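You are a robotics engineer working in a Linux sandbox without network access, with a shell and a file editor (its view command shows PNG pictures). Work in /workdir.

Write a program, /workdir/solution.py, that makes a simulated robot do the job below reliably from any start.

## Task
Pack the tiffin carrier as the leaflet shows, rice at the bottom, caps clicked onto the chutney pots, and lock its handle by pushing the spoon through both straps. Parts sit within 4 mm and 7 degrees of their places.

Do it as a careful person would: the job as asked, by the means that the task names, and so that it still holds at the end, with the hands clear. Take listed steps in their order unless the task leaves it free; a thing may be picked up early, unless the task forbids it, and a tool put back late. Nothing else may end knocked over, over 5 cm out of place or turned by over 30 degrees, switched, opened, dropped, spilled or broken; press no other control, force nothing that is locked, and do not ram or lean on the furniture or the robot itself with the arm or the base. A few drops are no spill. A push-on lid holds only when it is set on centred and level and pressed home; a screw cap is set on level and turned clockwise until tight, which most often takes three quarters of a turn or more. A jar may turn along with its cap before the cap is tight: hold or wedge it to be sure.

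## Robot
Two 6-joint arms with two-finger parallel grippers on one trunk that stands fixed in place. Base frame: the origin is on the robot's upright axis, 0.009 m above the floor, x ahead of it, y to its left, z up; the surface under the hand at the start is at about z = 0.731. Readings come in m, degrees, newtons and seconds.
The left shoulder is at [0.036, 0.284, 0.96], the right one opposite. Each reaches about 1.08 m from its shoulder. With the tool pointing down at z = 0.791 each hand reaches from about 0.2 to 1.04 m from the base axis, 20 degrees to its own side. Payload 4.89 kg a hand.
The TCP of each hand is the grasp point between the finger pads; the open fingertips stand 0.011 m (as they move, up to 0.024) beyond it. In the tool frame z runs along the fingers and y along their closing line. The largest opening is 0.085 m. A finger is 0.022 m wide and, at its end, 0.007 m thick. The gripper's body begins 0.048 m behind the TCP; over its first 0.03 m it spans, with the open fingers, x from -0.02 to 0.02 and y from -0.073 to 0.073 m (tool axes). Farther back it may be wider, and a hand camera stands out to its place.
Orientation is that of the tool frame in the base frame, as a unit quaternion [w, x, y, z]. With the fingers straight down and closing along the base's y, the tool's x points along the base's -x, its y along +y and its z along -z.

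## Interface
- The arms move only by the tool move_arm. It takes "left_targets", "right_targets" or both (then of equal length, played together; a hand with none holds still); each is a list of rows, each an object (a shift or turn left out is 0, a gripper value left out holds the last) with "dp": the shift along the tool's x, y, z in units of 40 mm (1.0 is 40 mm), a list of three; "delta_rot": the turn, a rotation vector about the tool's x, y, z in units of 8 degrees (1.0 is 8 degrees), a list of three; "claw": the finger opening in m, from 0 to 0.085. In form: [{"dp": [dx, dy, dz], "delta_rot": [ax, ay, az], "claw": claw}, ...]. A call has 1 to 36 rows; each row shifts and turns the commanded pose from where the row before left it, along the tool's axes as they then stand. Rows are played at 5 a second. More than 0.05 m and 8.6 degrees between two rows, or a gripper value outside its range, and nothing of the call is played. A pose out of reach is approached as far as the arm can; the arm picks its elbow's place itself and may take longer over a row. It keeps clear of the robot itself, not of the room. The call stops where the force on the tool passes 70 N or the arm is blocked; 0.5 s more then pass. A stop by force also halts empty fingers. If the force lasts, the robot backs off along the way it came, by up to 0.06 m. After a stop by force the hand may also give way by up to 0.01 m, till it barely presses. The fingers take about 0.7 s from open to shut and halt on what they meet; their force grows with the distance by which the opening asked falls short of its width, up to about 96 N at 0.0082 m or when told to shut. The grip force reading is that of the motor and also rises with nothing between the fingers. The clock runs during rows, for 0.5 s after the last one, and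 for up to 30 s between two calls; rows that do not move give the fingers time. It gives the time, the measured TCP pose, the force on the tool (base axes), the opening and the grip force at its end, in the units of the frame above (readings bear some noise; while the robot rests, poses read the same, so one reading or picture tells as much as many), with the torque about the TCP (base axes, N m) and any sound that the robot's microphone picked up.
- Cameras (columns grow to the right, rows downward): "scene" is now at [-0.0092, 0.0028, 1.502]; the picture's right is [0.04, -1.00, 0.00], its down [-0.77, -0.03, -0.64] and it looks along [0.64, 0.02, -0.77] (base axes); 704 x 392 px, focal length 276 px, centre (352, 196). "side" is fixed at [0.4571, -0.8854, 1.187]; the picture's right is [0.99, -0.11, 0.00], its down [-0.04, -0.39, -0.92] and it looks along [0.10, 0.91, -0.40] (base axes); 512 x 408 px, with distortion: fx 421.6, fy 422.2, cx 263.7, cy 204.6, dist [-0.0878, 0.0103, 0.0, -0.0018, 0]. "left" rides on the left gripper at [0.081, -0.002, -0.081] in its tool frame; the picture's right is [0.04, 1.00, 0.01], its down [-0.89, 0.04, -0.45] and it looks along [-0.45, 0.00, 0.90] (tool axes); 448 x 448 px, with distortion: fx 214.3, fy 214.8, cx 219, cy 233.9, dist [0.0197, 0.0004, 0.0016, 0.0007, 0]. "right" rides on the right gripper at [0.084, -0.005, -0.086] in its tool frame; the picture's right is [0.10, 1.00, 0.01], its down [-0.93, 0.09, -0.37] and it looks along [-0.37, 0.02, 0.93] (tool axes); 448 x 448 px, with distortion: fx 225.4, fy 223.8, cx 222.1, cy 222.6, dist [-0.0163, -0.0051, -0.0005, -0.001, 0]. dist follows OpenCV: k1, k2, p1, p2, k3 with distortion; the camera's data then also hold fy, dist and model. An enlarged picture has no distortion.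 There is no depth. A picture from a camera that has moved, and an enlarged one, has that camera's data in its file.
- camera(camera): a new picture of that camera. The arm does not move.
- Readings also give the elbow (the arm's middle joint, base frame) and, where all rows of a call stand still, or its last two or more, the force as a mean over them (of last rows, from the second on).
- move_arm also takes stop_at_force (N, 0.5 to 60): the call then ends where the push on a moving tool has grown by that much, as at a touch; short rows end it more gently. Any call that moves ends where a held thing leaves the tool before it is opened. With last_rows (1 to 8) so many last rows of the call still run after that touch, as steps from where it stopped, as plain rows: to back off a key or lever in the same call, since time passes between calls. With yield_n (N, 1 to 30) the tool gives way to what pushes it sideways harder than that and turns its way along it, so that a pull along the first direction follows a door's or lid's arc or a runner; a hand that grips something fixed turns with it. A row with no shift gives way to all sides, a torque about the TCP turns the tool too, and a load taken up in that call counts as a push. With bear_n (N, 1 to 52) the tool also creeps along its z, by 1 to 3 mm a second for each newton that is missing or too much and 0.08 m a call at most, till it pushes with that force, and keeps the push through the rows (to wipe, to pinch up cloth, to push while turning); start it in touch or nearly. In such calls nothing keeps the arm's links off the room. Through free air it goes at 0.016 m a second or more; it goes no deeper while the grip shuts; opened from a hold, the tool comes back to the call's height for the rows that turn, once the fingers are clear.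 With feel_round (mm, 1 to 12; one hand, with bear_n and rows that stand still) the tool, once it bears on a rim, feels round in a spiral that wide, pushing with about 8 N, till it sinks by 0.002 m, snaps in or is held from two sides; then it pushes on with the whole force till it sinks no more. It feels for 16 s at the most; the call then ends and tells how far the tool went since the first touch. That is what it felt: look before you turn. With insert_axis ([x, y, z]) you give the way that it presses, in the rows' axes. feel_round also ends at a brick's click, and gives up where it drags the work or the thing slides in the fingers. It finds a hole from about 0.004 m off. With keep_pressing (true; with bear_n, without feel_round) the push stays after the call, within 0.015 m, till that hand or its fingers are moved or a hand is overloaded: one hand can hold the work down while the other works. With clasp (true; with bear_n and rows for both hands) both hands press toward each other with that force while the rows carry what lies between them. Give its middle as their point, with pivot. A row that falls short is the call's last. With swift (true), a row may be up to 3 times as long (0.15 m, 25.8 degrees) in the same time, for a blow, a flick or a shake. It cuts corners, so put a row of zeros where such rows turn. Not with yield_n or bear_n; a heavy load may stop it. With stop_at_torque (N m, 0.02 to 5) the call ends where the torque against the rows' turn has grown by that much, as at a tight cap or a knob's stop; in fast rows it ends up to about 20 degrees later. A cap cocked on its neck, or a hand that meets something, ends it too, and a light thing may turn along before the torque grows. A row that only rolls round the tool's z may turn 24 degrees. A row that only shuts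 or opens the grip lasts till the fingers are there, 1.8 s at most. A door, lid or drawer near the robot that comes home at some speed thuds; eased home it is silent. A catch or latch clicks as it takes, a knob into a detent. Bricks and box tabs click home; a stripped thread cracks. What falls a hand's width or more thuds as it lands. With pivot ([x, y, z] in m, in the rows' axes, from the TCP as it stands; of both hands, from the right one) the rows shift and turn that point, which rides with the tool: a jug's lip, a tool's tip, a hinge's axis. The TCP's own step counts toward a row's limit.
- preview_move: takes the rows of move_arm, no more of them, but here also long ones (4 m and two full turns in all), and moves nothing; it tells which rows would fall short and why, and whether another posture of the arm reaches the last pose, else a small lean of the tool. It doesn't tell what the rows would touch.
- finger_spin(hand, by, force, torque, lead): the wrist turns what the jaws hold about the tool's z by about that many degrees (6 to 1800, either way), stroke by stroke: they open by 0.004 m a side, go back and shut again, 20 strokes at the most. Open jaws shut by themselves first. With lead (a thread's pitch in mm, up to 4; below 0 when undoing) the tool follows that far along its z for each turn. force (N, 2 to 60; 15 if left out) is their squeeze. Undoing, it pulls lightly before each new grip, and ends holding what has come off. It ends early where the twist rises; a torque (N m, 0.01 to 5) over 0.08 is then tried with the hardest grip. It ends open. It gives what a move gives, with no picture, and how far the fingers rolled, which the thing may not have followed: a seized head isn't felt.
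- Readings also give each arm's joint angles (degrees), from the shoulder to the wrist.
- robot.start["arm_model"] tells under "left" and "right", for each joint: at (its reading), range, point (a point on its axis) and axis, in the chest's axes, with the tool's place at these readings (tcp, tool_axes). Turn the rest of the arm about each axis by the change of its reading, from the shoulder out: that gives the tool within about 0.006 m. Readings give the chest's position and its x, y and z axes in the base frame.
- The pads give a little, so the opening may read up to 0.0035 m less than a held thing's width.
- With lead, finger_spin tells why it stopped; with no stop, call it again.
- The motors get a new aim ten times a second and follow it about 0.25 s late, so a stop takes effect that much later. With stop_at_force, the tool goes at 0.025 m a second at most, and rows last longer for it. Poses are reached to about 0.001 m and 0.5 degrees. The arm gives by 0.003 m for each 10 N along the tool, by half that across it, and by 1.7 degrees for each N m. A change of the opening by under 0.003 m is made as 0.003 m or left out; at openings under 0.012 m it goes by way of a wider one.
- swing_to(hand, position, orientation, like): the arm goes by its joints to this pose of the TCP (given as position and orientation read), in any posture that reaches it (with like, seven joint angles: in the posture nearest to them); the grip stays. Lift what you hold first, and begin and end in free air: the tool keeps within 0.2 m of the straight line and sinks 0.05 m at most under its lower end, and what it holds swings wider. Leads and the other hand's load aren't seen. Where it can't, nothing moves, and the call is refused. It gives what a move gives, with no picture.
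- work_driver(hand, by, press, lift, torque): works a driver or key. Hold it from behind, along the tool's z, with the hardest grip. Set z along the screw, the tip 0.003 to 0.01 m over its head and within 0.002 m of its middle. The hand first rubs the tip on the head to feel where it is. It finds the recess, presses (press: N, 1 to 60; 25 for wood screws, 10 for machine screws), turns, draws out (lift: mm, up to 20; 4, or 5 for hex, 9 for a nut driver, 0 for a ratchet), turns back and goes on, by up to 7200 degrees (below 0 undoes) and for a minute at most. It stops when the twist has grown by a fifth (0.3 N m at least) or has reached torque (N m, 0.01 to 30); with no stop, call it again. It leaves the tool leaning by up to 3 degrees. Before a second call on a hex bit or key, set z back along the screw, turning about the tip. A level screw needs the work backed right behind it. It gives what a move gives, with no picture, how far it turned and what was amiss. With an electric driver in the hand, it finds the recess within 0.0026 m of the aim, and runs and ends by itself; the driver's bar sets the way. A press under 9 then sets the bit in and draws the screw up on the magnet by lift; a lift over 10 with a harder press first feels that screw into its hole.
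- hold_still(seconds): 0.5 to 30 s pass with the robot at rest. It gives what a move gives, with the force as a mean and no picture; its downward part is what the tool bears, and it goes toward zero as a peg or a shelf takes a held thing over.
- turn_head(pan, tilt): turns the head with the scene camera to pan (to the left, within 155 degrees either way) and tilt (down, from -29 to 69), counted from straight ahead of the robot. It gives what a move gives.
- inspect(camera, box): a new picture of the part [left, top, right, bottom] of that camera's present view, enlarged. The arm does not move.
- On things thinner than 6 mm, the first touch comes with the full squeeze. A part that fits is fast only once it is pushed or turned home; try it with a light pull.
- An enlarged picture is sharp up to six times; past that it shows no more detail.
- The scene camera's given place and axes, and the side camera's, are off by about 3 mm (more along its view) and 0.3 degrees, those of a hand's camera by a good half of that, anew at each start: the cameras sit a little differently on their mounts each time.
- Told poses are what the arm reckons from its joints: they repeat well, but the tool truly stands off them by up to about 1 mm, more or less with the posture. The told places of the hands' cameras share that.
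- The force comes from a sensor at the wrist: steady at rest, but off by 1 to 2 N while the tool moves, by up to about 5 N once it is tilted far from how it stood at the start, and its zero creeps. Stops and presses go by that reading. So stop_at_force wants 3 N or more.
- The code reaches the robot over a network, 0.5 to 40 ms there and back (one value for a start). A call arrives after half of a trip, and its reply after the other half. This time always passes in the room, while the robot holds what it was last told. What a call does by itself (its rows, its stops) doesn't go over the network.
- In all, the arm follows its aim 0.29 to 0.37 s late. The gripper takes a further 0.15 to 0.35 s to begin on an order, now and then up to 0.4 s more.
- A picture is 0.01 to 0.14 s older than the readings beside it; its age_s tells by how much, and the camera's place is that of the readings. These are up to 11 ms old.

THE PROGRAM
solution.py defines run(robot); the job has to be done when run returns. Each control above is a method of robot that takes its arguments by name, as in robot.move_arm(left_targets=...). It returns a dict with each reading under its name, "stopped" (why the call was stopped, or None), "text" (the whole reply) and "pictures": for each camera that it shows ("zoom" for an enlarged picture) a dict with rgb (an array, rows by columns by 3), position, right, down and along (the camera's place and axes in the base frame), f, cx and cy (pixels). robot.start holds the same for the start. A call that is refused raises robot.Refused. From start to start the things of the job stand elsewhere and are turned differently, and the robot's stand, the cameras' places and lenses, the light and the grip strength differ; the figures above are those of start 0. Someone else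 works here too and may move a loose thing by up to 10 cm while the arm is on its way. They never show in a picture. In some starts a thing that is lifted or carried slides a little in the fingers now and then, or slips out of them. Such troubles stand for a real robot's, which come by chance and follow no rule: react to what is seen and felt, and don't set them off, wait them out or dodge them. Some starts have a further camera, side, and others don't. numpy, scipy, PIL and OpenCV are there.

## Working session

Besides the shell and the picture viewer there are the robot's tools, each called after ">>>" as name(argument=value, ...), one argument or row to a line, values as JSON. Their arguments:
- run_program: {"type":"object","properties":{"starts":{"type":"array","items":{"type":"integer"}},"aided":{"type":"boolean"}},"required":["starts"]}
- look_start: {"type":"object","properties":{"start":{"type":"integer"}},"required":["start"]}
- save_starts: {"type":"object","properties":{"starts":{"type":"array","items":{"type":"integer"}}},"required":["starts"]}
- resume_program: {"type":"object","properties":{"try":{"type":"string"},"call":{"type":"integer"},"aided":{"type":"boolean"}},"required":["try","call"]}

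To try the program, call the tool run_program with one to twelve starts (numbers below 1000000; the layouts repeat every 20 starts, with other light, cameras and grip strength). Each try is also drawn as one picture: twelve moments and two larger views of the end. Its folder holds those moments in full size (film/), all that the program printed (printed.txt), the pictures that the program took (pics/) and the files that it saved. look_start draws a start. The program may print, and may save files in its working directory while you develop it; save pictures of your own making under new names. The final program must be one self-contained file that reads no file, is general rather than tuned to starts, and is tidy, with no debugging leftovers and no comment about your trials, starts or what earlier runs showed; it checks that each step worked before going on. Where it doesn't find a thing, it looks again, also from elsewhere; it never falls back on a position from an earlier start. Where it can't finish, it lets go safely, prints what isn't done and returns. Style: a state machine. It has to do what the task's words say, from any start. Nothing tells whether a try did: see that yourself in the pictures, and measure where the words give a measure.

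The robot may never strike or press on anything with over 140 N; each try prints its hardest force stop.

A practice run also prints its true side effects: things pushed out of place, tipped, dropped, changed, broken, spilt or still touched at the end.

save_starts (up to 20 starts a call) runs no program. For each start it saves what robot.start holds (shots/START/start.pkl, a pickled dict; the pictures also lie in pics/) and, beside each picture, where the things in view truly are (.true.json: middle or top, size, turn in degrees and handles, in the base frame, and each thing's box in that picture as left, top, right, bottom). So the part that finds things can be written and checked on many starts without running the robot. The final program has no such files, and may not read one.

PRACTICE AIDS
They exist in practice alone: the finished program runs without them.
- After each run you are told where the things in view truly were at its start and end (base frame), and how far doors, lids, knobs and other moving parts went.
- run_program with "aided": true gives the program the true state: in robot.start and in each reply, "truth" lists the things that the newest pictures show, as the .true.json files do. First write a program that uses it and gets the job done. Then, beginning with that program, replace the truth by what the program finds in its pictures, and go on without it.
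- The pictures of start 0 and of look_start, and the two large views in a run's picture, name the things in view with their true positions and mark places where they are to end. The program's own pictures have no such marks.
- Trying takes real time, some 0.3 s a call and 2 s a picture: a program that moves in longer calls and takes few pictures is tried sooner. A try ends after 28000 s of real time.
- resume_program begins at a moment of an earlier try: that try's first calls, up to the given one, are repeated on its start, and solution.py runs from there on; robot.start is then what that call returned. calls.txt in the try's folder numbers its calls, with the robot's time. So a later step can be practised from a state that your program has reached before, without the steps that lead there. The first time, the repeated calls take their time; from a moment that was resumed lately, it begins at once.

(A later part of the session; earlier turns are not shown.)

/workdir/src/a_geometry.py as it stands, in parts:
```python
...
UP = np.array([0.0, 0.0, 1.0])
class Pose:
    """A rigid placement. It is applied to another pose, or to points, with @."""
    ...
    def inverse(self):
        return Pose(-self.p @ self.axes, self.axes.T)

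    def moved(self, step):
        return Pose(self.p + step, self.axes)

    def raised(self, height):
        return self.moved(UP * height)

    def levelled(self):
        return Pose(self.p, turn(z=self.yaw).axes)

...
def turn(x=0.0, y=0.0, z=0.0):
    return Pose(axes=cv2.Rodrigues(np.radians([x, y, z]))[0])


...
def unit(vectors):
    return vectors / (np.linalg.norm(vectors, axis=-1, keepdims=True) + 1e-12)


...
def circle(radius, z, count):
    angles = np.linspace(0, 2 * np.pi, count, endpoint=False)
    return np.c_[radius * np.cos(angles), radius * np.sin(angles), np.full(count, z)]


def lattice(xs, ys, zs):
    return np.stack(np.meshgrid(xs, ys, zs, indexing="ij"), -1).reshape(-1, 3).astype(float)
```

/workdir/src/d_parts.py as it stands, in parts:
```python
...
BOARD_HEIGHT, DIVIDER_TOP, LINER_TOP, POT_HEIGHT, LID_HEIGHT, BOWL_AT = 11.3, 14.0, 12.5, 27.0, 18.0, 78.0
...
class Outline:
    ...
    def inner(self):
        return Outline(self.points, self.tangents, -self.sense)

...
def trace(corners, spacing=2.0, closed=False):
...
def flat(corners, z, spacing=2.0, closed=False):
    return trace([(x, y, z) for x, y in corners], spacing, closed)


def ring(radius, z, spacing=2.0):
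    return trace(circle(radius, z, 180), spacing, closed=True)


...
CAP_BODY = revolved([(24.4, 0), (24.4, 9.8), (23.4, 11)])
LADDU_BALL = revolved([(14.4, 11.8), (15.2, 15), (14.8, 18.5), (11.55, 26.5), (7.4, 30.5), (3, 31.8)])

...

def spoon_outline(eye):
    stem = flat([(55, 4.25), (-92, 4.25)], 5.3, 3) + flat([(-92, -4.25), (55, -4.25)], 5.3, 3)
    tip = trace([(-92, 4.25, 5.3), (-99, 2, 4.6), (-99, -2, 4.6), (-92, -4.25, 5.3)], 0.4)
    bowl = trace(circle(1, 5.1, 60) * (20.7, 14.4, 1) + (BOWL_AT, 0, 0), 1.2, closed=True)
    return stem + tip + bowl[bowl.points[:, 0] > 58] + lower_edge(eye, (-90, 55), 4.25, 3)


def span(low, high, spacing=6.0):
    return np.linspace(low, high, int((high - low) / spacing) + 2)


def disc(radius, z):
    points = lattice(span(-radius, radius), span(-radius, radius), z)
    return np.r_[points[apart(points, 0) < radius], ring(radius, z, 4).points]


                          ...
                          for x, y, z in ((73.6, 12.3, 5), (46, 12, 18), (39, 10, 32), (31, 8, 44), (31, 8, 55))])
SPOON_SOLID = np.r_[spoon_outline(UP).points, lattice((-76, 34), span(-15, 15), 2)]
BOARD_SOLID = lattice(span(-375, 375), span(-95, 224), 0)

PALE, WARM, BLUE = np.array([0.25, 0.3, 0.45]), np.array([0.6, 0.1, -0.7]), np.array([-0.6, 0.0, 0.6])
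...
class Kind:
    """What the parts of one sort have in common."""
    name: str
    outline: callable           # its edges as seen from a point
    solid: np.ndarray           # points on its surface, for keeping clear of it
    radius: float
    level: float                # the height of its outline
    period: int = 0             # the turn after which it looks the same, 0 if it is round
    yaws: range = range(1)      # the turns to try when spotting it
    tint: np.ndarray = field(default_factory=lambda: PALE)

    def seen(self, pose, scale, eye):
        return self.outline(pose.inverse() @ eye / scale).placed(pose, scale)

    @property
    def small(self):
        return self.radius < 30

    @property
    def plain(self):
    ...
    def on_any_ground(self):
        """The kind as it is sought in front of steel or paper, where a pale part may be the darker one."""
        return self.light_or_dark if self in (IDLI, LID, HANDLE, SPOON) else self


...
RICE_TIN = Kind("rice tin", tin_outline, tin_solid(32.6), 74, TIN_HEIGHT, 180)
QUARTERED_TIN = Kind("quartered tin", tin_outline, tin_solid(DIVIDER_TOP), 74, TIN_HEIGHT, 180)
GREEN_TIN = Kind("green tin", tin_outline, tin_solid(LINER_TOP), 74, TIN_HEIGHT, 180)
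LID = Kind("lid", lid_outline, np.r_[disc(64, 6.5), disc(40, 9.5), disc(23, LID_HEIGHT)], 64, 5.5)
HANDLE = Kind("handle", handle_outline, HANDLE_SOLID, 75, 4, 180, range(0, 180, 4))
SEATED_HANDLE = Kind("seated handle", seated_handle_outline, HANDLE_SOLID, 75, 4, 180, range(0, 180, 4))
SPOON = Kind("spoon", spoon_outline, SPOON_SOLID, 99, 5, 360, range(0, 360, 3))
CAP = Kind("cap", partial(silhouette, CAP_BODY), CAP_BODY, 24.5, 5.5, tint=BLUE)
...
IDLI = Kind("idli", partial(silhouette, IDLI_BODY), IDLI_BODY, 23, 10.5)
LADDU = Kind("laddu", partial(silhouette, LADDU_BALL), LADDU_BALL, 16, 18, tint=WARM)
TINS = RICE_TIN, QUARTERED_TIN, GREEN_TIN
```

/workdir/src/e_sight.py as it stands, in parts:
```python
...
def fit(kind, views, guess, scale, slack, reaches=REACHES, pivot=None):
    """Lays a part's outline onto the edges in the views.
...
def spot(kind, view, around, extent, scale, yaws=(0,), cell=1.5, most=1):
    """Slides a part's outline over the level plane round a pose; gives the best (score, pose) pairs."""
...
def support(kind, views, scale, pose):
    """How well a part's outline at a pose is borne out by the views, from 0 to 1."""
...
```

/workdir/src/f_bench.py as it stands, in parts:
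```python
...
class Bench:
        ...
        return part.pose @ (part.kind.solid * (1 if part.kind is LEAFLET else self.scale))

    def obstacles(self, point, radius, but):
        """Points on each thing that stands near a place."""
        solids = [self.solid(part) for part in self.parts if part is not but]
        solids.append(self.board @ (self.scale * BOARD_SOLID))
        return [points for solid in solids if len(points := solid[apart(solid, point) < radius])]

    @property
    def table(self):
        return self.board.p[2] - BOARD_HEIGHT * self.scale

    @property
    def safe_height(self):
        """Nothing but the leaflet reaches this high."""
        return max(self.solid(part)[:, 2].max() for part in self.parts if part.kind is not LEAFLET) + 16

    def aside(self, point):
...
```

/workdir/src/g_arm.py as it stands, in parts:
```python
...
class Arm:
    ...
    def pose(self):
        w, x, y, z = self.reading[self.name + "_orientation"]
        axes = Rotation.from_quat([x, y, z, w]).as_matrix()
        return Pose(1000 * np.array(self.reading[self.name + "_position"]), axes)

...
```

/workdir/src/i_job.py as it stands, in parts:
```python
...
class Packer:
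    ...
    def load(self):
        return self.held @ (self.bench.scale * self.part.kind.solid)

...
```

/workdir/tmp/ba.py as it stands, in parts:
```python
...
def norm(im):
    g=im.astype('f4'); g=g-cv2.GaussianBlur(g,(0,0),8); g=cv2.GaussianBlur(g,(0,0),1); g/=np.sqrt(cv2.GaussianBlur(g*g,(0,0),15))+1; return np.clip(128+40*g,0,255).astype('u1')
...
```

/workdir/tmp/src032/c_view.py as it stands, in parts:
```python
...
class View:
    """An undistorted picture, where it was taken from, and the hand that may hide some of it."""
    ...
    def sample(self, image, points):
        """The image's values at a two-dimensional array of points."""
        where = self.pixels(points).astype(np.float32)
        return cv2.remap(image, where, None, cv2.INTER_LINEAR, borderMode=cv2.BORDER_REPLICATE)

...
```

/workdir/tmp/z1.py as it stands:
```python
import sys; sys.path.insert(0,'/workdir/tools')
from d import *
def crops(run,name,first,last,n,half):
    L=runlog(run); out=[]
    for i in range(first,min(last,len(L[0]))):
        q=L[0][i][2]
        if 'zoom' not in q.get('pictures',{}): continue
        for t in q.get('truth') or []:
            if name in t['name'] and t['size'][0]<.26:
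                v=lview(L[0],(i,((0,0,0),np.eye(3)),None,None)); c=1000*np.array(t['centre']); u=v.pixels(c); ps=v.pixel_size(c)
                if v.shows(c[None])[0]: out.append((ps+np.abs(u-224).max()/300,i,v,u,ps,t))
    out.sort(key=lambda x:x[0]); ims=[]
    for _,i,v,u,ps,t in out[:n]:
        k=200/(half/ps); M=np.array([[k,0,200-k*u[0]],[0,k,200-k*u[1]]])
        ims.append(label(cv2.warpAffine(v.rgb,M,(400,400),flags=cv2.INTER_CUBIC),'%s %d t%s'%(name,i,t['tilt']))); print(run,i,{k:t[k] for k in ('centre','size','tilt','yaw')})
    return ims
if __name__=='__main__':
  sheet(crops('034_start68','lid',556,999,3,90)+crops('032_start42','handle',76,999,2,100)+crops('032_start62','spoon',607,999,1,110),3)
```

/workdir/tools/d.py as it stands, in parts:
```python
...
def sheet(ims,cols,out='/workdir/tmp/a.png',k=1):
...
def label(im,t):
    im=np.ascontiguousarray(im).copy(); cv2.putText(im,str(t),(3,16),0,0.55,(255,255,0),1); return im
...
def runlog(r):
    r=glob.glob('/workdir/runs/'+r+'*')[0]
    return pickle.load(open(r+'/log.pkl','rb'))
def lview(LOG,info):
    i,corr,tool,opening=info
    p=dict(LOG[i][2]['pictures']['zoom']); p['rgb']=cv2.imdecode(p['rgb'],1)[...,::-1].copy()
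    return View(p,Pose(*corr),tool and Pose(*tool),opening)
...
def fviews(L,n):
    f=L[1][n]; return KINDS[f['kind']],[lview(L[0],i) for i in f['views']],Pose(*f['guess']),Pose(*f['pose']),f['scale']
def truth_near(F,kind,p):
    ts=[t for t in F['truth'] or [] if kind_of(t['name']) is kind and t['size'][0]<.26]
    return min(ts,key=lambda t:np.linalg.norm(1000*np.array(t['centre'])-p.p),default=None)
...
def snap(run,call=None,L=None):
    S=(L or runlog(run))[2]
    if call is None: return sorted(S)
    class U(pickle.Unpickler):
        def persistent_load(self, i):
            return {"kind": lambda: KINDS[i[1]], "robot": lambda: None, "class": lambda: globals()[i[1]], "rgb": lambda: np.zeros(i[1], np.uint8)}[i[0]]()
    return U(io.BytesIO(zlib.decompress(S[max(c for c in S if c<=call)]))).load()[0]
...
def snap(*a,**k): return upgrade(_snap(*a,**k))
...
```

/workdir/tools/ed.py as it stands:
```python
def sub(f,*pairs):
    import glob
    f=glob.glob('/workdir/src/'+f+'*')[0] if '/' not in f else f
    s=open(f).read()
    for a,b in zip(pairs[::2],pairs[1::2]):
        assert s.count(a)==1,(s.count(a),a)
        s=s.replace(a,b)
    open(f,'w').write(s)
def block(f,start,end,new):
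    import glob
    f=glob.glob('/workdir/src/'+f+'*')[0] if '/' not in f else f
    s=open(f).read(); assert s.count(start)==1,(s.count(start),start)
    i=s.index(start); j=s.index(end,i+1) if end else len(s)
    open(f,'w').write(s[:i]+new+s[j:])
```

>>> run_program(
  starts=[120,127],
)

```text
start 120: the program ran to its end; ended at 1309 s after 715 calls; force stops 0; side effects: none; picture: runs/036_start120/film.png
truly, at the start (base frame, m): lemon rice tin middle [0.543, 0.198, 0.765], turned 90.0 degrees; quartered tiffin tin middle [0.547, -0.186, 0.765], turned 28.0 degrees; green lined tiffin tin middle [0.72, 0.208, 0.765], turned 128.0 degrees; small idli middle [0.508, -0.338, 0.753], turned -135.0 degrees; small idli middle [0.495, 0.426, 0.742], turned -145.0 degrees; small idli middle [0.628, 0.366, 0.753], turned -174.0 degrees; small idli middle [0.794, 0.385, 0.745], turned 48.0 degrees; chutney pot middle [0.681, 0.393, 0.756], turned 78.0 degrees; laddu middle [0.62, 0.147, 0.758], turned 24.0 degrees; chutney pot middle [0.681, -0.282, 0.756], turned -163.0 degrees; laddu middle [0.646, -0.072, 0.758], turned -7.0 degrees; tiffin lid middle [0.711, -0.173, 0.751], turned -32.0 degrees; tiffin carrier handle middle [0.578, 0.012, 0.77], turned -68.0 degrees; long locking spoon middle [0.511, 0.02, 0.755], turned -88.0 degrees; blue pot cap middle [0.616, -0.292, 0.748], turned 21.0 degrees; blue pot cap middle [0.802, -0.325, 0.744], turned -15.0 degrees
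truly, at the end (base frame, m): lemon rice tin middle [0.698, 0.032, 0.769], turned 93.0 degrees; quartered tiffin tin middle [0.699, 0.033, 0.812], turned 92.0 degrees; green lined tiffin tin middle [0.699, 0.034, 0.855], turned 92.0 degrees; small idli middle [0.725, 0.006, 0.804], turned 151.0 degrees; small idli middle [0.723, 0.061, 0.804], turned -171.0 degrees; small idli middle [0.671, 0.058, 0.804], turned -82.0 degrees; small idli middle [0.675, 0.003, 0.804], turned -81.0 degrees; chutney pot middle [0.668, 0.033, 0.849], turned 139.0 degrees; laddu middle [0.702, -0.005, 0.852], turned -7.0 degrees; chutney pot middle [0.731, 0.036, 0.849], turned -85.0 degrees; laddu middle [0.698, 0.071, 0.852], turned -22.0 degrees; tiffin lid middle [0.699, 0.034, 0.883], turned -15.0 degrees; tiffin carrier handle middle [0.698, 0.03, 0.92], turned 92.0 degrees; long locking spoon middle [0.699, 0.013, 0.898], turned -89.0 degrees; blue pot cap middle [0.731, 0.036, 0.862], turned 10.0 degrees; blue pot cap middle [0.668, 0.033, 0.862], turned 14.0 degrees
cap 1: it doesn't sit right
cap 2: it doesn't sit right
laddu 2: it isn't where it was last seen
The tiffin carrier is packed and locked.

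start 127: the program ran to its end; ended at 1259 s after 690 calls; force stops 0; side effects: none; picture: runs/036_start127/film.png
truly, at the start (base frame, m): lemon rice tin middle [0.668, 0.177, 0.772], turned 48.0 degrees; quartered tiffin tin middle [0.538, -0.248, 0.772], turned -88.0 degrees; green lined tiffin tin middle [0.5, 0.172, 0.772], turned 95.0 degrees; small idli middle [0.742, 0.369, 0.758], turned 52.0 degrees; small idli middle [0.607, 0.345, 0.758], turned -39.0 degrees; small idli middle [0.45, 0.336, 0.758], turned -90.0 degrees; small idli middle [0.496, -0.352, 0.758], turned 84.0 degrees; chutney pot middle [0.579, 0.293, 0.761], turned 8.0 degrees; laddu middle [0.584, 0.076, 0.764], turned -22.0 degrees; chutney pot middle [0.708, -0.352, 0.761], turned 81.0 degrees; laddu middle [0.61, -0.113, 0.764], turned 94.0 degrees; tiffin lid middle [0.721, -0.229, 0.756], turned -24.0 degrees; tiffin carrier handle middle [0.534, -0.027, 0.776], turned 109.0 degrees; long locking spoon middle [0.487, -0.035, 0.761], turned -82.0 degrees; blue pot cap middle [0.556, -0.379, 0.753], turned 20.0 degrees; blue pot cap middle [0.876, -0.273, 0.741], turned 13.0 degrees
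truly, at the end (base frame, m): lemon rice tin middle [0.682, -0.027, 0.776], turned 95.0 degrees; quartered tiffin tin middle [0.681, -0.025, 0.822], turned -86.0 degrees; green lined tiffin tin middle [0.68, -0.026, 0.867], turned 94.0 degrees; small idli middle [0.706, 0.005, 0.813], turned 23.0 degrees; small idli middle [0.655, -0.055, 0.813], turned -31.0 degrees; small idli middle [0.709, -0.05, 0.813], turned -116.0 degrees; small idli middle [0.652, 0.001, 0.813], turned 59.0 degrees; chutney pot middle [0.647, -0.03, 0.861], turned -77.0 degrees; laddu middle [0.684, -0.068, 0.864], turned -17.0 degrees; chutney pot middle [0.713, -0.025, 0.861], turned 130.0 degrees; laddu middle [0.677, 0.015, 0.864], turned 158.0 degrees; tiffin lid middle [0.681, -0.027, 0.898], turned -5.0 degrees; tiffin carrier handle middle [0.681, -0.028, 0.937], turned 94.0 degrees; long locking spoon middle [0.682, -0.044, 0.913], turned -86.0 degrees; blue pot cap middle [0.647, -0.03, 0.875], turned 70.0 degrees; blue pot cap middle [0.713, -0.025, 0.875], turned 123.0 degrees
rice tin: it has moved
rice tin: it isn't where it was last seen
The tiffin carrier is packed and locked.
```

```bash
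cd /workdir && cp -r src tmp/src036 && cat > tmp/z2.py <<'E'
from z1 import *
ims=crops('035_start103','cap',326,345,3,45)+crops('035_start106','cap',350,372,3,45)+crops('035_start104','chutney',223,240,2,45)+crops('035_start105','chutney',253,270,2,45)+crops('035_start101','handle',531,560,2,95)+crops('035_start102','handle',524,560,2,95)+crops('032_start62','spoon',607,640,1,115)+crops('035_start104','spoon',626,631,1,115)
sheet(ims,4,k=0.8)
E
cd tmp && python z2.py | cut -c1-160
```

```text
035_start103 339 {'centre': [0.574, -0.292, 0.756], 'size': [0.05, 0.05, 0.011], 'tilt': 0, 'yaw': 33.0}
035_start103 336 {'centre': [0.574, -0.292, 0.756], 'size': [0.05, 0.05, 0.011], 'tilt': 0, 'yaw': 33.0}
035_start103 334 {'centre': [0.574, -0.292, 0.756], 'size': [0.05, 0.05, 0.011], 'tilt': 0, 'yaw': 33.0}
035_start106 369 {'centre': [0.589, -0.283, 0.808], 'size': [0.05, 0.05, 0.012], 'tilt': 0, 'yaw': 75.0}
035_start106 363 {'centre': [0.589, -0.282, 0.763], 'size': [0.05, 0.05, 0.012], 'tilt': 0, 'yaw': 75.0}
035_start106 358 {'centre': [0.589, -0.282, 0.763], 'size': [0.05, 0.05, 0.012], 'tilt': 0, 'yaw': 75.0}
035_start104 235 {'centre': [0.626, -0.362, 0.767], 'size': [0.045, 0.045, 0.028], 'tilt': 0, 'yaw': 163.0}
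035_start104 232 {'centre': [0.626, -0.362, 0.767], 'size': [0.045, 0.045, 0.028], 'tilt': 0, 'yaw': 163.0}
035_start101 545 {'centre': [0.501, 0.074, 0.771], 'size': [0.154, 0.028, 0.057], 'tilt': 92, 'yaw': 89.0}
035_start101 559 {'centre': [0.501, 0.074, 0.771], 'size': [0.154, 0.028, 0.057], 'tilt': 92, 'yaw': 89.0}
035_start102 552 {'centre': [0.481, 0.145, 0.772], 'size': [0.147, 0.027, 0.055], 'tilt': 180, 'yaw': -36.0}
035_start102 547 {'centre': [0.481, 0.145, 0.772], 'size': [0.147, 0.027, 0.055], 'tilt': 180, 'yaw': -36.0}
032_start62 614 {'centre': [0.463, -0.053, 0.748], 'size': [0.198, 0.029, 0.006], 'tilt': 180, 'yaw': -94.0}
035_start104 630 {'centre': [0.484, 0.029, 0.755], 'size': [0.204, 0.03, 0.006], 'tilt': 1, 'yaw': -93.0}
```

View /workdir/tmp/a.png

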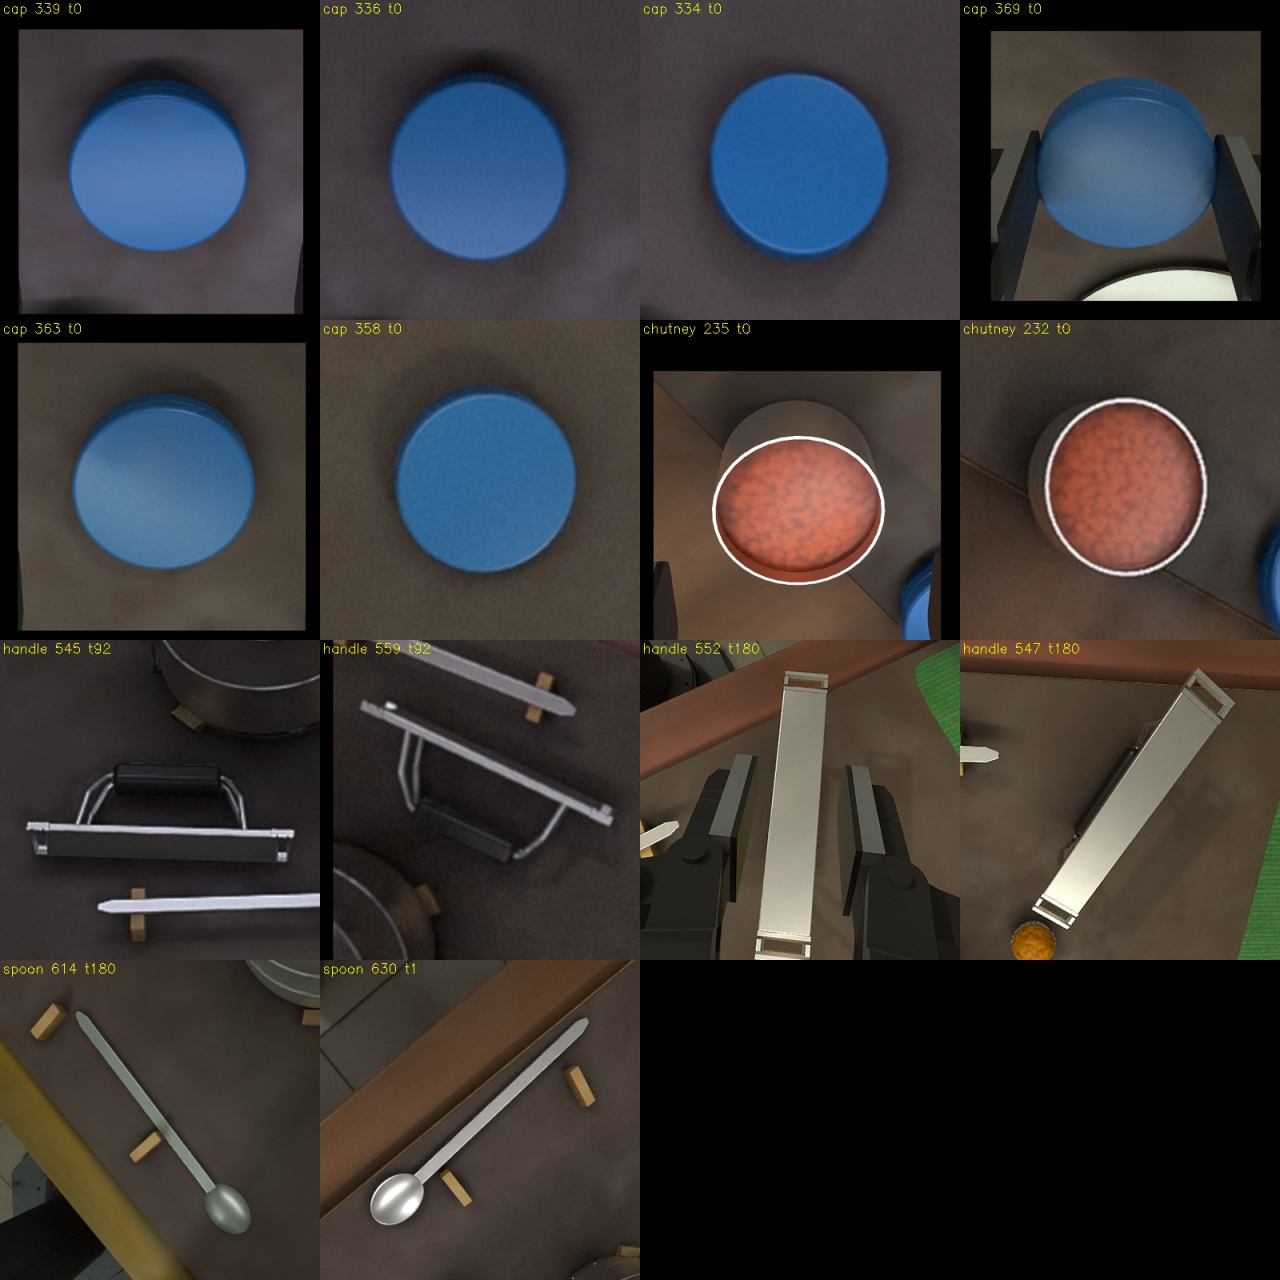

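```bash
cd /workdir/tmp && sed -i "s/def crops(run,name,first,last,n,half):/def crops(run,name,first,last,n,half,least=0):/; s/if name in t\['name'\] and t\['size'\]\[0\]<.26:/if name in t['name'] and t['size'][0]<.26 and t['tilt']>=least:/" z1.py && cat > z2.py <<'E'
from z1 import *
ims=crops('035_start103','cap',326,645,3,45,45)+crops('035_start106','cap',350,672,3,45,45)+crops('035_start101','cap',330,672,2,45,25)+crops('035_start104','chutney',223,640,2,45,45)+crops('035_start105','chutney',253,670,2,45,45)
sheet(ims,4,k=0.7)
E
python z2.py | cut -c1-160; grep -h FELL ../runs/035_*/trace.txt | grep -E "spoon" | cut -c1-150
```

```text
035_start103 425 {'centre': [0.685, -0.013, 0.963], 'size': [0.05, 0.05, 0.011], 'tilt': 180, 'yaw': 83.0}
035_start103 560 {'centre': [0.613, 0.028, 0.881], 'size': [0.05, 0.05, 0.011], 'tilt': 179, 'yaw': 83.0}
035_start103 565 {'centre': [0.614, 0.03, 0.881], 'size': [0.05, 0.05, 0.011], 'tilt': 179, 'yaw': 83.0}
035_start106 413 {'centre': [0.901, -0.233, 0.797], 'size': [0.05, 0.05, 0.012], 'tilt': 180, 'yaw': -33.0}
035_start106 407 {'centre': [0.901, -0.232, 0.751], 'size': [0.05, 0.05, 0.012], 'tilt': 180, 'yaw': -33.0}
035_start106 428 {'centre': [0.86, -0.166, 0.771], 'size': [0.05, 0.05, 0.012], 'tilt': 91, 'yaw': -5.0}
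035_start101 395 {'centre': [0.679, -0.088, 0.817], 'size': [0.051, 0.051, 0.012], 'tilt': 163, 'yaw': 158.0}
035_start101 389 {'centre': [0.678, -0.088, 0.771], 'size': [0.051, 0.051, 0.012], 'tilt': 163, 'yaw': 158.0}
035_start104 520 {'centre': [0.585, -0.084, 0.775], 'size': [0.045, 0.045, 0.028], 'tilt': 93, 'yaw': 42.0}
035_start104 518 {'centre': [0.585, -0.084, 0.775], 'size': [0.045, 0.045, 0.028], 'tilt': 93, 'yaw': 42.0}
035_start105 402 {'centre': [0.553, -0.19, 0.769], 'size': [0.044, 0.044, 0.028], 'tilt': 90, 'yaw': 105.0}
035_start105 325 {'centre': [0.553, -0.19, 0.769], 'size': [0.044, 0.044, 0.028], 'tilt': 90, 'yaw': 105.0}
 599 FELL spoon from [  2.3 -89.6 263.9] to [([-54.0, 187.0, 10.0], 6)]
 622 FELL spoon from [ -0.7 -90.4 267.6] to [([3.0, 214.0, 1.0], 1)]
 527 FELL spoon from [-10.5 -88.8 244.6] to [([-25.0, 183.0, 15.0], 8)]
 659 FELL spoon from [  1.7 -91.8 267.7] to [([-48.0, 194.0, 12.0], 6)]
```

View /workdir/tmp/a.png

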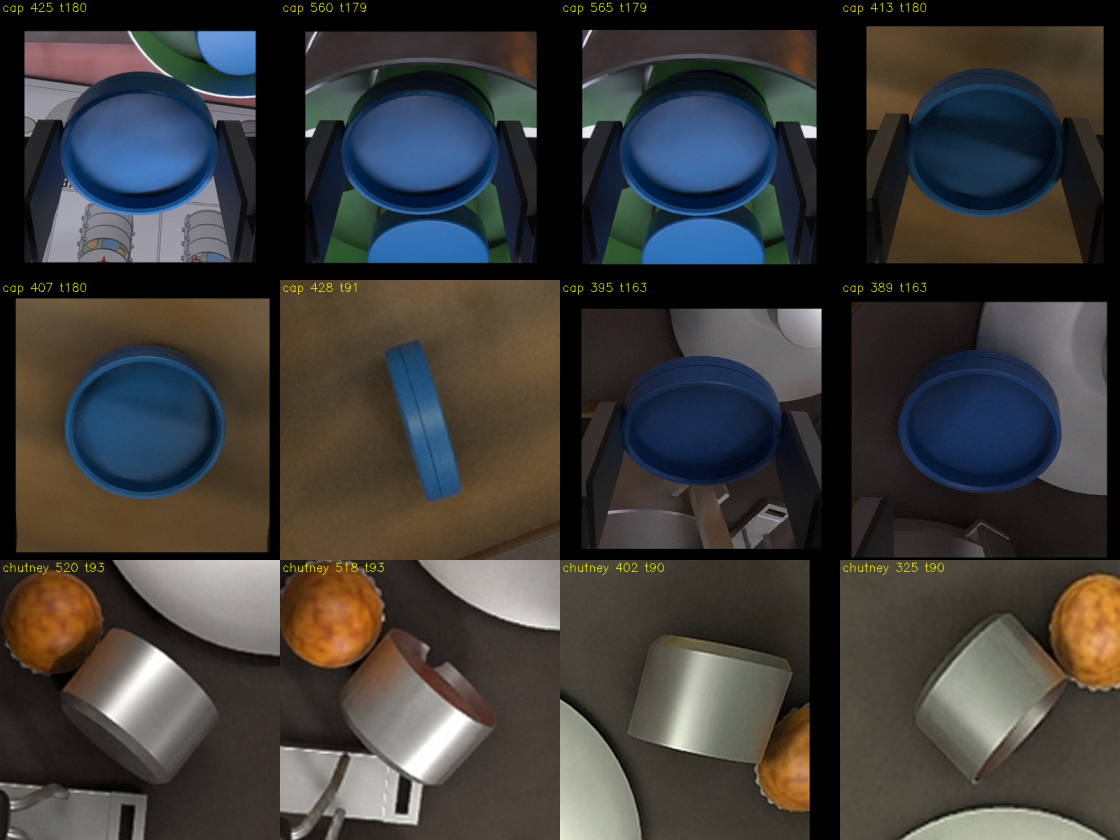

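```bash
cd /workdir/tmp && cat > z3.py <<'E'
import sys; sys.path.insert(0,'/workdir/tools')
from d import *
L=runlog('034_start60'); m=L[0][0][2]['arm_model']
for h in m:
    if isinstance(m[h],dict): print(h,m[h]['range'],m[h]['at'])
P=snap('034_start60',300,L)
for a in P.arms: print(a.shoulder,a.span,a.wrist_aside,a.wrist_link,a.wrist,a.parking.p)
# features for cap and spoon
def capf(vs,p,s):
    out=[]
    for r in (21.5,22,22.5):
        k=Kind('x',lambda eye: ring(r,11).inner(),None,24,11)
        out.append(support(k,vs,s,p))
    return np.array(out)
def spf(vs,p,s):
    pts=disc(14,5.1)*(1.15,0.8,1)+(BOWL_AT,0,0)
    pts=np.vstack([circle(r,5.1,24) for r in (.2,.4,.6,.8)])*(20.7,14.4,1)+(BOWL_AT,0,0)
    W=p@(s*pts); c=[]
    for v in vs:
        b=v.sample(v.tones,W[None])[0].mean(1)**4; c.append(b@W/b.sum())
    return (c[0]-c[1])@unit(vs[0].pose.p-vs[1].pose.p)
C=[];S=[]
for r in sorted(glob.glob('../runs/03[245]_*')):
    L=runlog(r[8:])
    for n,F in enumerate(L[1]):
        if F['who'] in('look','check') and F['kind'] in('cap','spoon') and F['quality']>.45:
            kind,vs,g,p,s=fviews(L,n); t=truth_near(F,kind,p)
            if not t or np.linalg.norm(1000*np.array(t['centre'])-p.p)>15: continue
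            if kind is CAP: C.append((t['tilt'],*capf(vs,p,s),F['who']=='look',r[8:],n))
            elif F['who']=='look': S.append((t['tilt'],round(spf(vs,p,s),1),r[8:],n))
pickle.dump((C,S),open('z3.pkl','wb'))
up=np.array([c[1:5] for c in C if c[0]<45]); print(len(up),np.percentile(up,[50,90,99,100],axis=0))
for c in C:
    if c[0]>45: print(np.round(c[:5],2),c[5:])
print([s[:2] for s in S])
E
python z3.py 2>&1 | sed 's/np.float64//g' | cut -c1-2500
```

```text
left [[-170.0, 170.0], [-95.0, 112.0], [0.0, 0.0], [2.0, 164.0], [-66.0, 273.0], [-170.0, 170.0], [-175.0, 175.0]] [13.18, 14.33, 0.0, 90.06, 104.44, 90.09, 13.33]
right [[-170.0, 170.0], [-95.0, 112.0], [0.0, 0.0], [2.0, 164.0], [-66.0, 273.0], [-170.0, 170.0], [-175.0, 175.0]] [-2.02, -0.4, 0.0, 99.96, 99.51, 89.98, -2.01]
[ 60.  420.  959.9] 817.1043887645862 -133.9769 100.02143999999988 [  -0.   -0. -242.] [ 405.53  349.26 1183.32]
[  60.  -420.   959.9] 817.0262257146965 133.98888000000002 99.96342000000006 [  -0.   -0. -242.] [ 435.03 -310.08 1183.32]
221 [[0.03 0.04 0.03 1.  ]
 [0.05 0.06 0.07 1.  ]
 [0.07 0.08 0.11 1.  ]
 [0.07 0.1  0.12 1.  ]]
[163.     0.42   0.38   0.38   1.  ] ('035_start101', 124)
[163.     0.37   0.49   0.57   1.  ] ('035_start101', 128)
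[180.     0.47   0.53   0.56   1.  ] ('035_start103', 114)
[180.     0.44   0.61   0.69   1.  ] ('035_start103', 116)
[180.     0.44   0.62   0.71   1.  ] ('035_start103', 125)
[180.     0.43   0.6    0.7    1.  ] ('035_start106', 116)
[(0, (-2.1)), (0, (-0.5)), (0, (-1.2)), (0, (-0.8)), (0, (-1.7)), (0, (-0.1)), (0, (-2.1)), (0, (-2.1)), (0, (-0.2)), (0, (-3.2)), (0, (-3.2)), (0, (-0.5)), (0, (-2.8)), (0, (-0.3)), (0, (-3.4)), (0, (-4.5)), (0, (0.2)), (0, (-2.7)), (0, (-1.6)), (180, (1.6)), (180, (1.8)), (180, (1.4)), (180, (0.7)), (180, (1.8)), (180, (1.4)), (180, (0.8)), (180, (1.8)), (180, (1.1)), (180, (0.6)), (180, (1.9)), (0, (-3.2)), (0, (-2.2)), (0, (-0.4)), (0, (-3.0)), (0, (-3.1)), (0, (-0.1)), (0, (-2.5)), (0, (-3.6)), (0, (-0.2)), (0, (-1.8)), (0, (-1.4)), (0, (-0.3)), (0, (-2.5)), (0, (-1.1)), (0, (-3.4)), (0, (-0.1)), (0, (-2.2)), (0, (-1.0)), (0, (-0.1)), (0, (-2.9)), (0, (-0.5)), (0, (-2.8)), (0, (-0.1)), (0, (-2.0)), (0, (-0.4)), (0, (-2.7)), (0, (-1.8)), (0, (-1.8)), (0, (-1.8)), (0, (-0.5)), (0, (-3.4)), (0, (-2.6)), (0, (-0.2)), (0, (-0.1)), (0, (-1.4)), (0, (-0.1)), (0, (-1.9)), (0, (-2.3)), (0, (-0.2)), (0, (-1.6)), (0, (-1.3)), (0, (-0.1)), (6, (0.0)), (6, (-0.4)), (0, (-1.5)), (0, (-2.4)), (0, (-2.0)), (0, (-2.2)), (0, (-2.1)), (0, (-1.9)), (0, (-2.8)), (0, (-2.6)), (0, (-0.2)), (1, (-0.6)), (2, (-1.2)), (2, (-1.7)), (0, (-2.9)), (0, (-2.1)), (0, (-0.2)), (8, (-0.4)), (0, (-1.7)), (0, (-2.3)), (0, (-0.0)), (6, (-0.3)), (6, (-0.9)), (0, (-2.4)), (0, (-0.8)), (0, (-2.8)), (0, (-2.3)), (0, (0.3))]
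```

```bash
cd /workdir/tmp && cat > z4.py <<'E'
import sys,os; sys.path.insert(0,'/workdir/tools')
from d import *
if not os.path.exists('z4.pkl'):
    C,S=pickle.load(open('z3.pkl','rb')); D=[]; last=None
    for t,_,r,n in S:
        if r!=last: L=runlog(r); last=r
        kind,vs,g,p,s=fviews(L,n)
        for v in vs: v.tones=None
        D.append((t,r,n,[v.__dict__|{'pose':(v.pose.p,v.pose.axes)} for v in vs],(p.p,p.axes),s))
    pickle.dump(D,open('z4.pkl','wb'))
D=pickle.load(open('z4.pkl','rb'))
def mk(d):
    v=View.__new__(View); v.__dict__=dict(d); v.pose=Pose(*d['pose']); v.tones=cv2.GaussianBlur(16 * np.sqrt(v.rgb.astype(np.float32) + 8), (0, 0), 0.8); return v
R=[]; ims=[]
for t,r,n,vs,p,s in D:
    vs=[mk(v) for v in vs]; p=Pose(*p); f=[]
    base=unit(vs[0].pose.p-vs[1].pose.p)
    if abs(base@p.axes[:,1])<.8: continue
    for w in (1,1.6):
        k=Kind('x',lambda eye: trace(circle(1, 5.1, 60) * (20.7-w, 14.4-w, 1) + (BOWL_AT, 0, 0), 1.2, closed=True).inner(),None,24,11)
        f.append(support(k,vs,s,p))
    pts=np.vstack([circle(r,5.1,24) for r in (.2,.4,.6,.8)])*(20.7,14.4,1)+(BOWL_AT,0,0)
    W=p@(s*pts)
    b=[v.sample(v.tones,W[None])[0].mean(1) for v in vs]
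    c=[W[x>np.percentile(x,75)].mean(0) for x in b]; f.append((c[0]-c[1])@base)
    f.append(np.corrcoef(b[0]/b[0].mean()-b[1]/b[1].mean(),W@base)[0,1])
    R.append((t,*f))
R=np.array(R); print(len(R)); print(np.percentile(R[R[:,0]<45],[0,5,50,95,100],axis=0)); print(R[R[:,0]>0.5])
E
python z4.py
```

```text
47
[[ 0.    0.13  0.16 -7.99 -0.75]
 [ 0.    0.15  0.22 -4.82 -0.58]
 [ 0.    0.23  0.3  -1.85 -0.06]
 [ 6.    0.34  0.38  0.42  0.03]
 [ 8.    0.38  0.41  2.12  0.11]]
[[180.     0.05   0.06   4.56   0.52]
 [180.     0.06   0.07   3.85   0.71]
 [180.     0.07   0.07   2.77   0.6 ]
 [180.     0.05   0.06   1.68   0.36]
 [180.     0.06   0.07   4.46   0.71]
 [180.     0.06   0.07   2.77   0.61]
 [180.     0.05   0.07   1.29   0.36]
 [180.     0.06   0.07   4.64   0.72]
 [180.     0.06   0.08   2.45   0.52]
 [180.     0.06   0.07   1.26   0.3 ]
 [180.     0.06   0.07   4.32   0.75]
 [  6.     0.18   0.31   1.25   0.04]
 [  6.     0.19   0.27   0.09  -0.2 ]
 [  1.     0.32   0.35  -1.63  -0.22]
 [  2.     0.22   0.29  -2.18  -0.53]
 [  2.     0.25   0.31  -4.33  -0.75]
 [  8.     0.33   0.41  -2.05  -0.11]
 [  6.     0.22   0.27  -2.52   0.02]
 [  6.     0.27   0.29  -3.4   -0.27]]
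```

```bash
cd /workdir && python - <<'E'
import sys; sys.path.insert(0,'tools')
from ed import *
sub('a_','''    def levelled(self):''','''    def scaled(self, factor):
        return Pose(factor * self.p, self.axes)

    def levelled(self):''')
sub('d_','''def spoon_outline(eye):''','''def toppled_handle_outline(eye):
    """The plate's edge and the wires that are uppermost when the handle lies on its side."""
    edge = flat([(-63, -2), (63, -2)], 24.5, 3) + flat([(63, 2), (-63, 2)], 24.5, 3)
    for side in (1, -1):
        wire = WIRE * (side, 1, 1)
        edge += trace(wire + (1.4, 0, 0), 1.2) + trace(wire[::-1] - (1.4, 0, 0), 1.2)
    return edge


def bowl_outline(inset):
    return trace(circle(1, 5.1, 60) * (20.7 - inset, 14.4 - inset, 1) + (BOWL_AT, 0, 0), 1.2, closed=True)


def spoon_outline(eye):''',
'''    bowl = trace(circle(1, 5.1, 60) * (20.7, 14.4, 1) + (BOWL_AT, 0, 0), 1.2, closed=True)
''','''    bowl = bowl_outline(0)
''',
'''LADDU_BALL = revolved''','''WIRE = np.array([(45, 6, 20), (41, 24, 18)])
LADDU_BALL = revolved''',
'''SPOON_SOLID = np.r_[spoon_outline(UP).points, lattice((-76, 34), span(-15, 15), 2)]
''','''SPOON_SOLID = spoon_outline(UP).points
RESTS_SOLID = lattice((-79, -73, 31, 37), span(-15, 15), 2)
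''',
'''    tint: np.ndarray = field(default_factory=lambda: PALE)
''','''    tint: np.ndarray = field(default_factory=lambda: PALE)
    lie: Pose = None            # of a fallen part: its own frame in that of the outline
''',
'''    @property
    def small(self):''','''    def fallen(self, lie, **changes):
        return replace(self, solid=lie @ self.solid, lie=lie, **changes)

    @property
    def proper(self):
        """The kind as it is meant to stand."""
        return {kind.name: kind for kind in (CAP, HANDLE, SPOON)}.get(self.name, self)

    @property
    def small(self):''',
'''if self in (IDLI, LID, HANDLE, SPOON) else self''','''if self.proper in (IDLI, LID, HANDLE, SPOON) else self''',
'''spoon_outline, SPOON_SOLID, 99''','''spoon_outline, np.r_[SPOON_SOLID, RESTS_SOLID], 99''',
'''TINS = RICE_TIN, QUARTERED_TIN, GREEN_TIN
''','''TINS = RICE_TIN, QUARTERED_TIN, GREEN_TIN

UPTURNED_CAP = CAP.fallen(turn(x=180).raised(11))
UPTURNED_HANDLE = HANDLE.fallen(turn(x=180).raised(4))
TOPPLED_HANDLE = HANDLE.fallen(turn(x=-92).moved((0, -1.6, 12.4)), outline=toppled_handle_outline, level=22,
                               period=360, yaws=range(0, 360, 3))
FLAT_SPOON = replace(SPOON, solid=SPOON_SOLID).fallen(Pose())
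UPTURNED_SPOON = FLAT_SPOON.fallen(turn(x=180).raised(9))
CAP_HOLLOW = replace(CAP, outline=lambda eye: ring(22.5, 11).inner(), tint=PALE)
SPOON_HOLLOW = replace(SPOON, outline=lambda eye: bowl_outline(1.6).inner())
''')
E
cat > tmp/z5.py <<'E'
import sys; sys.path.insert(0,'/workdir/tools')
from d import *
ims=[]
for run,ids in (('035_start101',(545,559)),):
    L=runlog(run); P=snap(run,ids[0],L); s=P.bench.scale
    for i in ids:
        cam=L[0][i][1]['camera']; c=[a for a in P.arms if a.name==cam][0].camera.correction
        v=lview(L[0],(i,(c.p,c.axes),None,None)); t=[t for t in L[0][i][2]['truth'] if 'handle' in t['name']][0]
        at=np.r_[1000*np.array(t['centre'][:2]),P.bench.board.p[2]]
        r=spot(TOPPLED_HANDLE,v,Pose(at),(100,100),s,TOPPLED_HANDLE.yaws,2.5,3); print([(round(a,2),b.p,round(b.yaw)) for a,b in r],at)
        f=fit(TOPPLED_HANDLE,[v],r[0][1],s,(4,4,0,0,0,3)); print(f.quality)
        xs,ys=np.arange(-85,85,1/6),np.arange(60,-20,-1/6)
        G=np.stack(np.meshgrid(xs,ys),-1); z=20.7-G[...,1]*2/18
        im=np.ascontiguousarray(v.sample(v.rgb,f.pose@(s*np.dstack([G,z]))))
        for x in range(-80,81,10):
            for y in range(-10,60,10): cv2.circle(im,(int((x+85)*6),int((60-y)*6)),2 if x and y else 3,(0,255,0),-1)
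        ims.append(label(im,str((f.pose.inverse()@v.pose.p).round())))
sheet(ims,1)
E
python tmp/z5.py
```

```text
Traceback (most recent call last):
  File "/workdir/tmp/z5.py", line 7, in <module>
    cam=L[0][i][1]['camera']; c=[a for a in P.arms if a.name==cam][0].camera.correction
                                ~~~~~~~~~~~~~~~~~~~~~~~~~~~~~~~~~~^^^
IndexError: list index out of range
```

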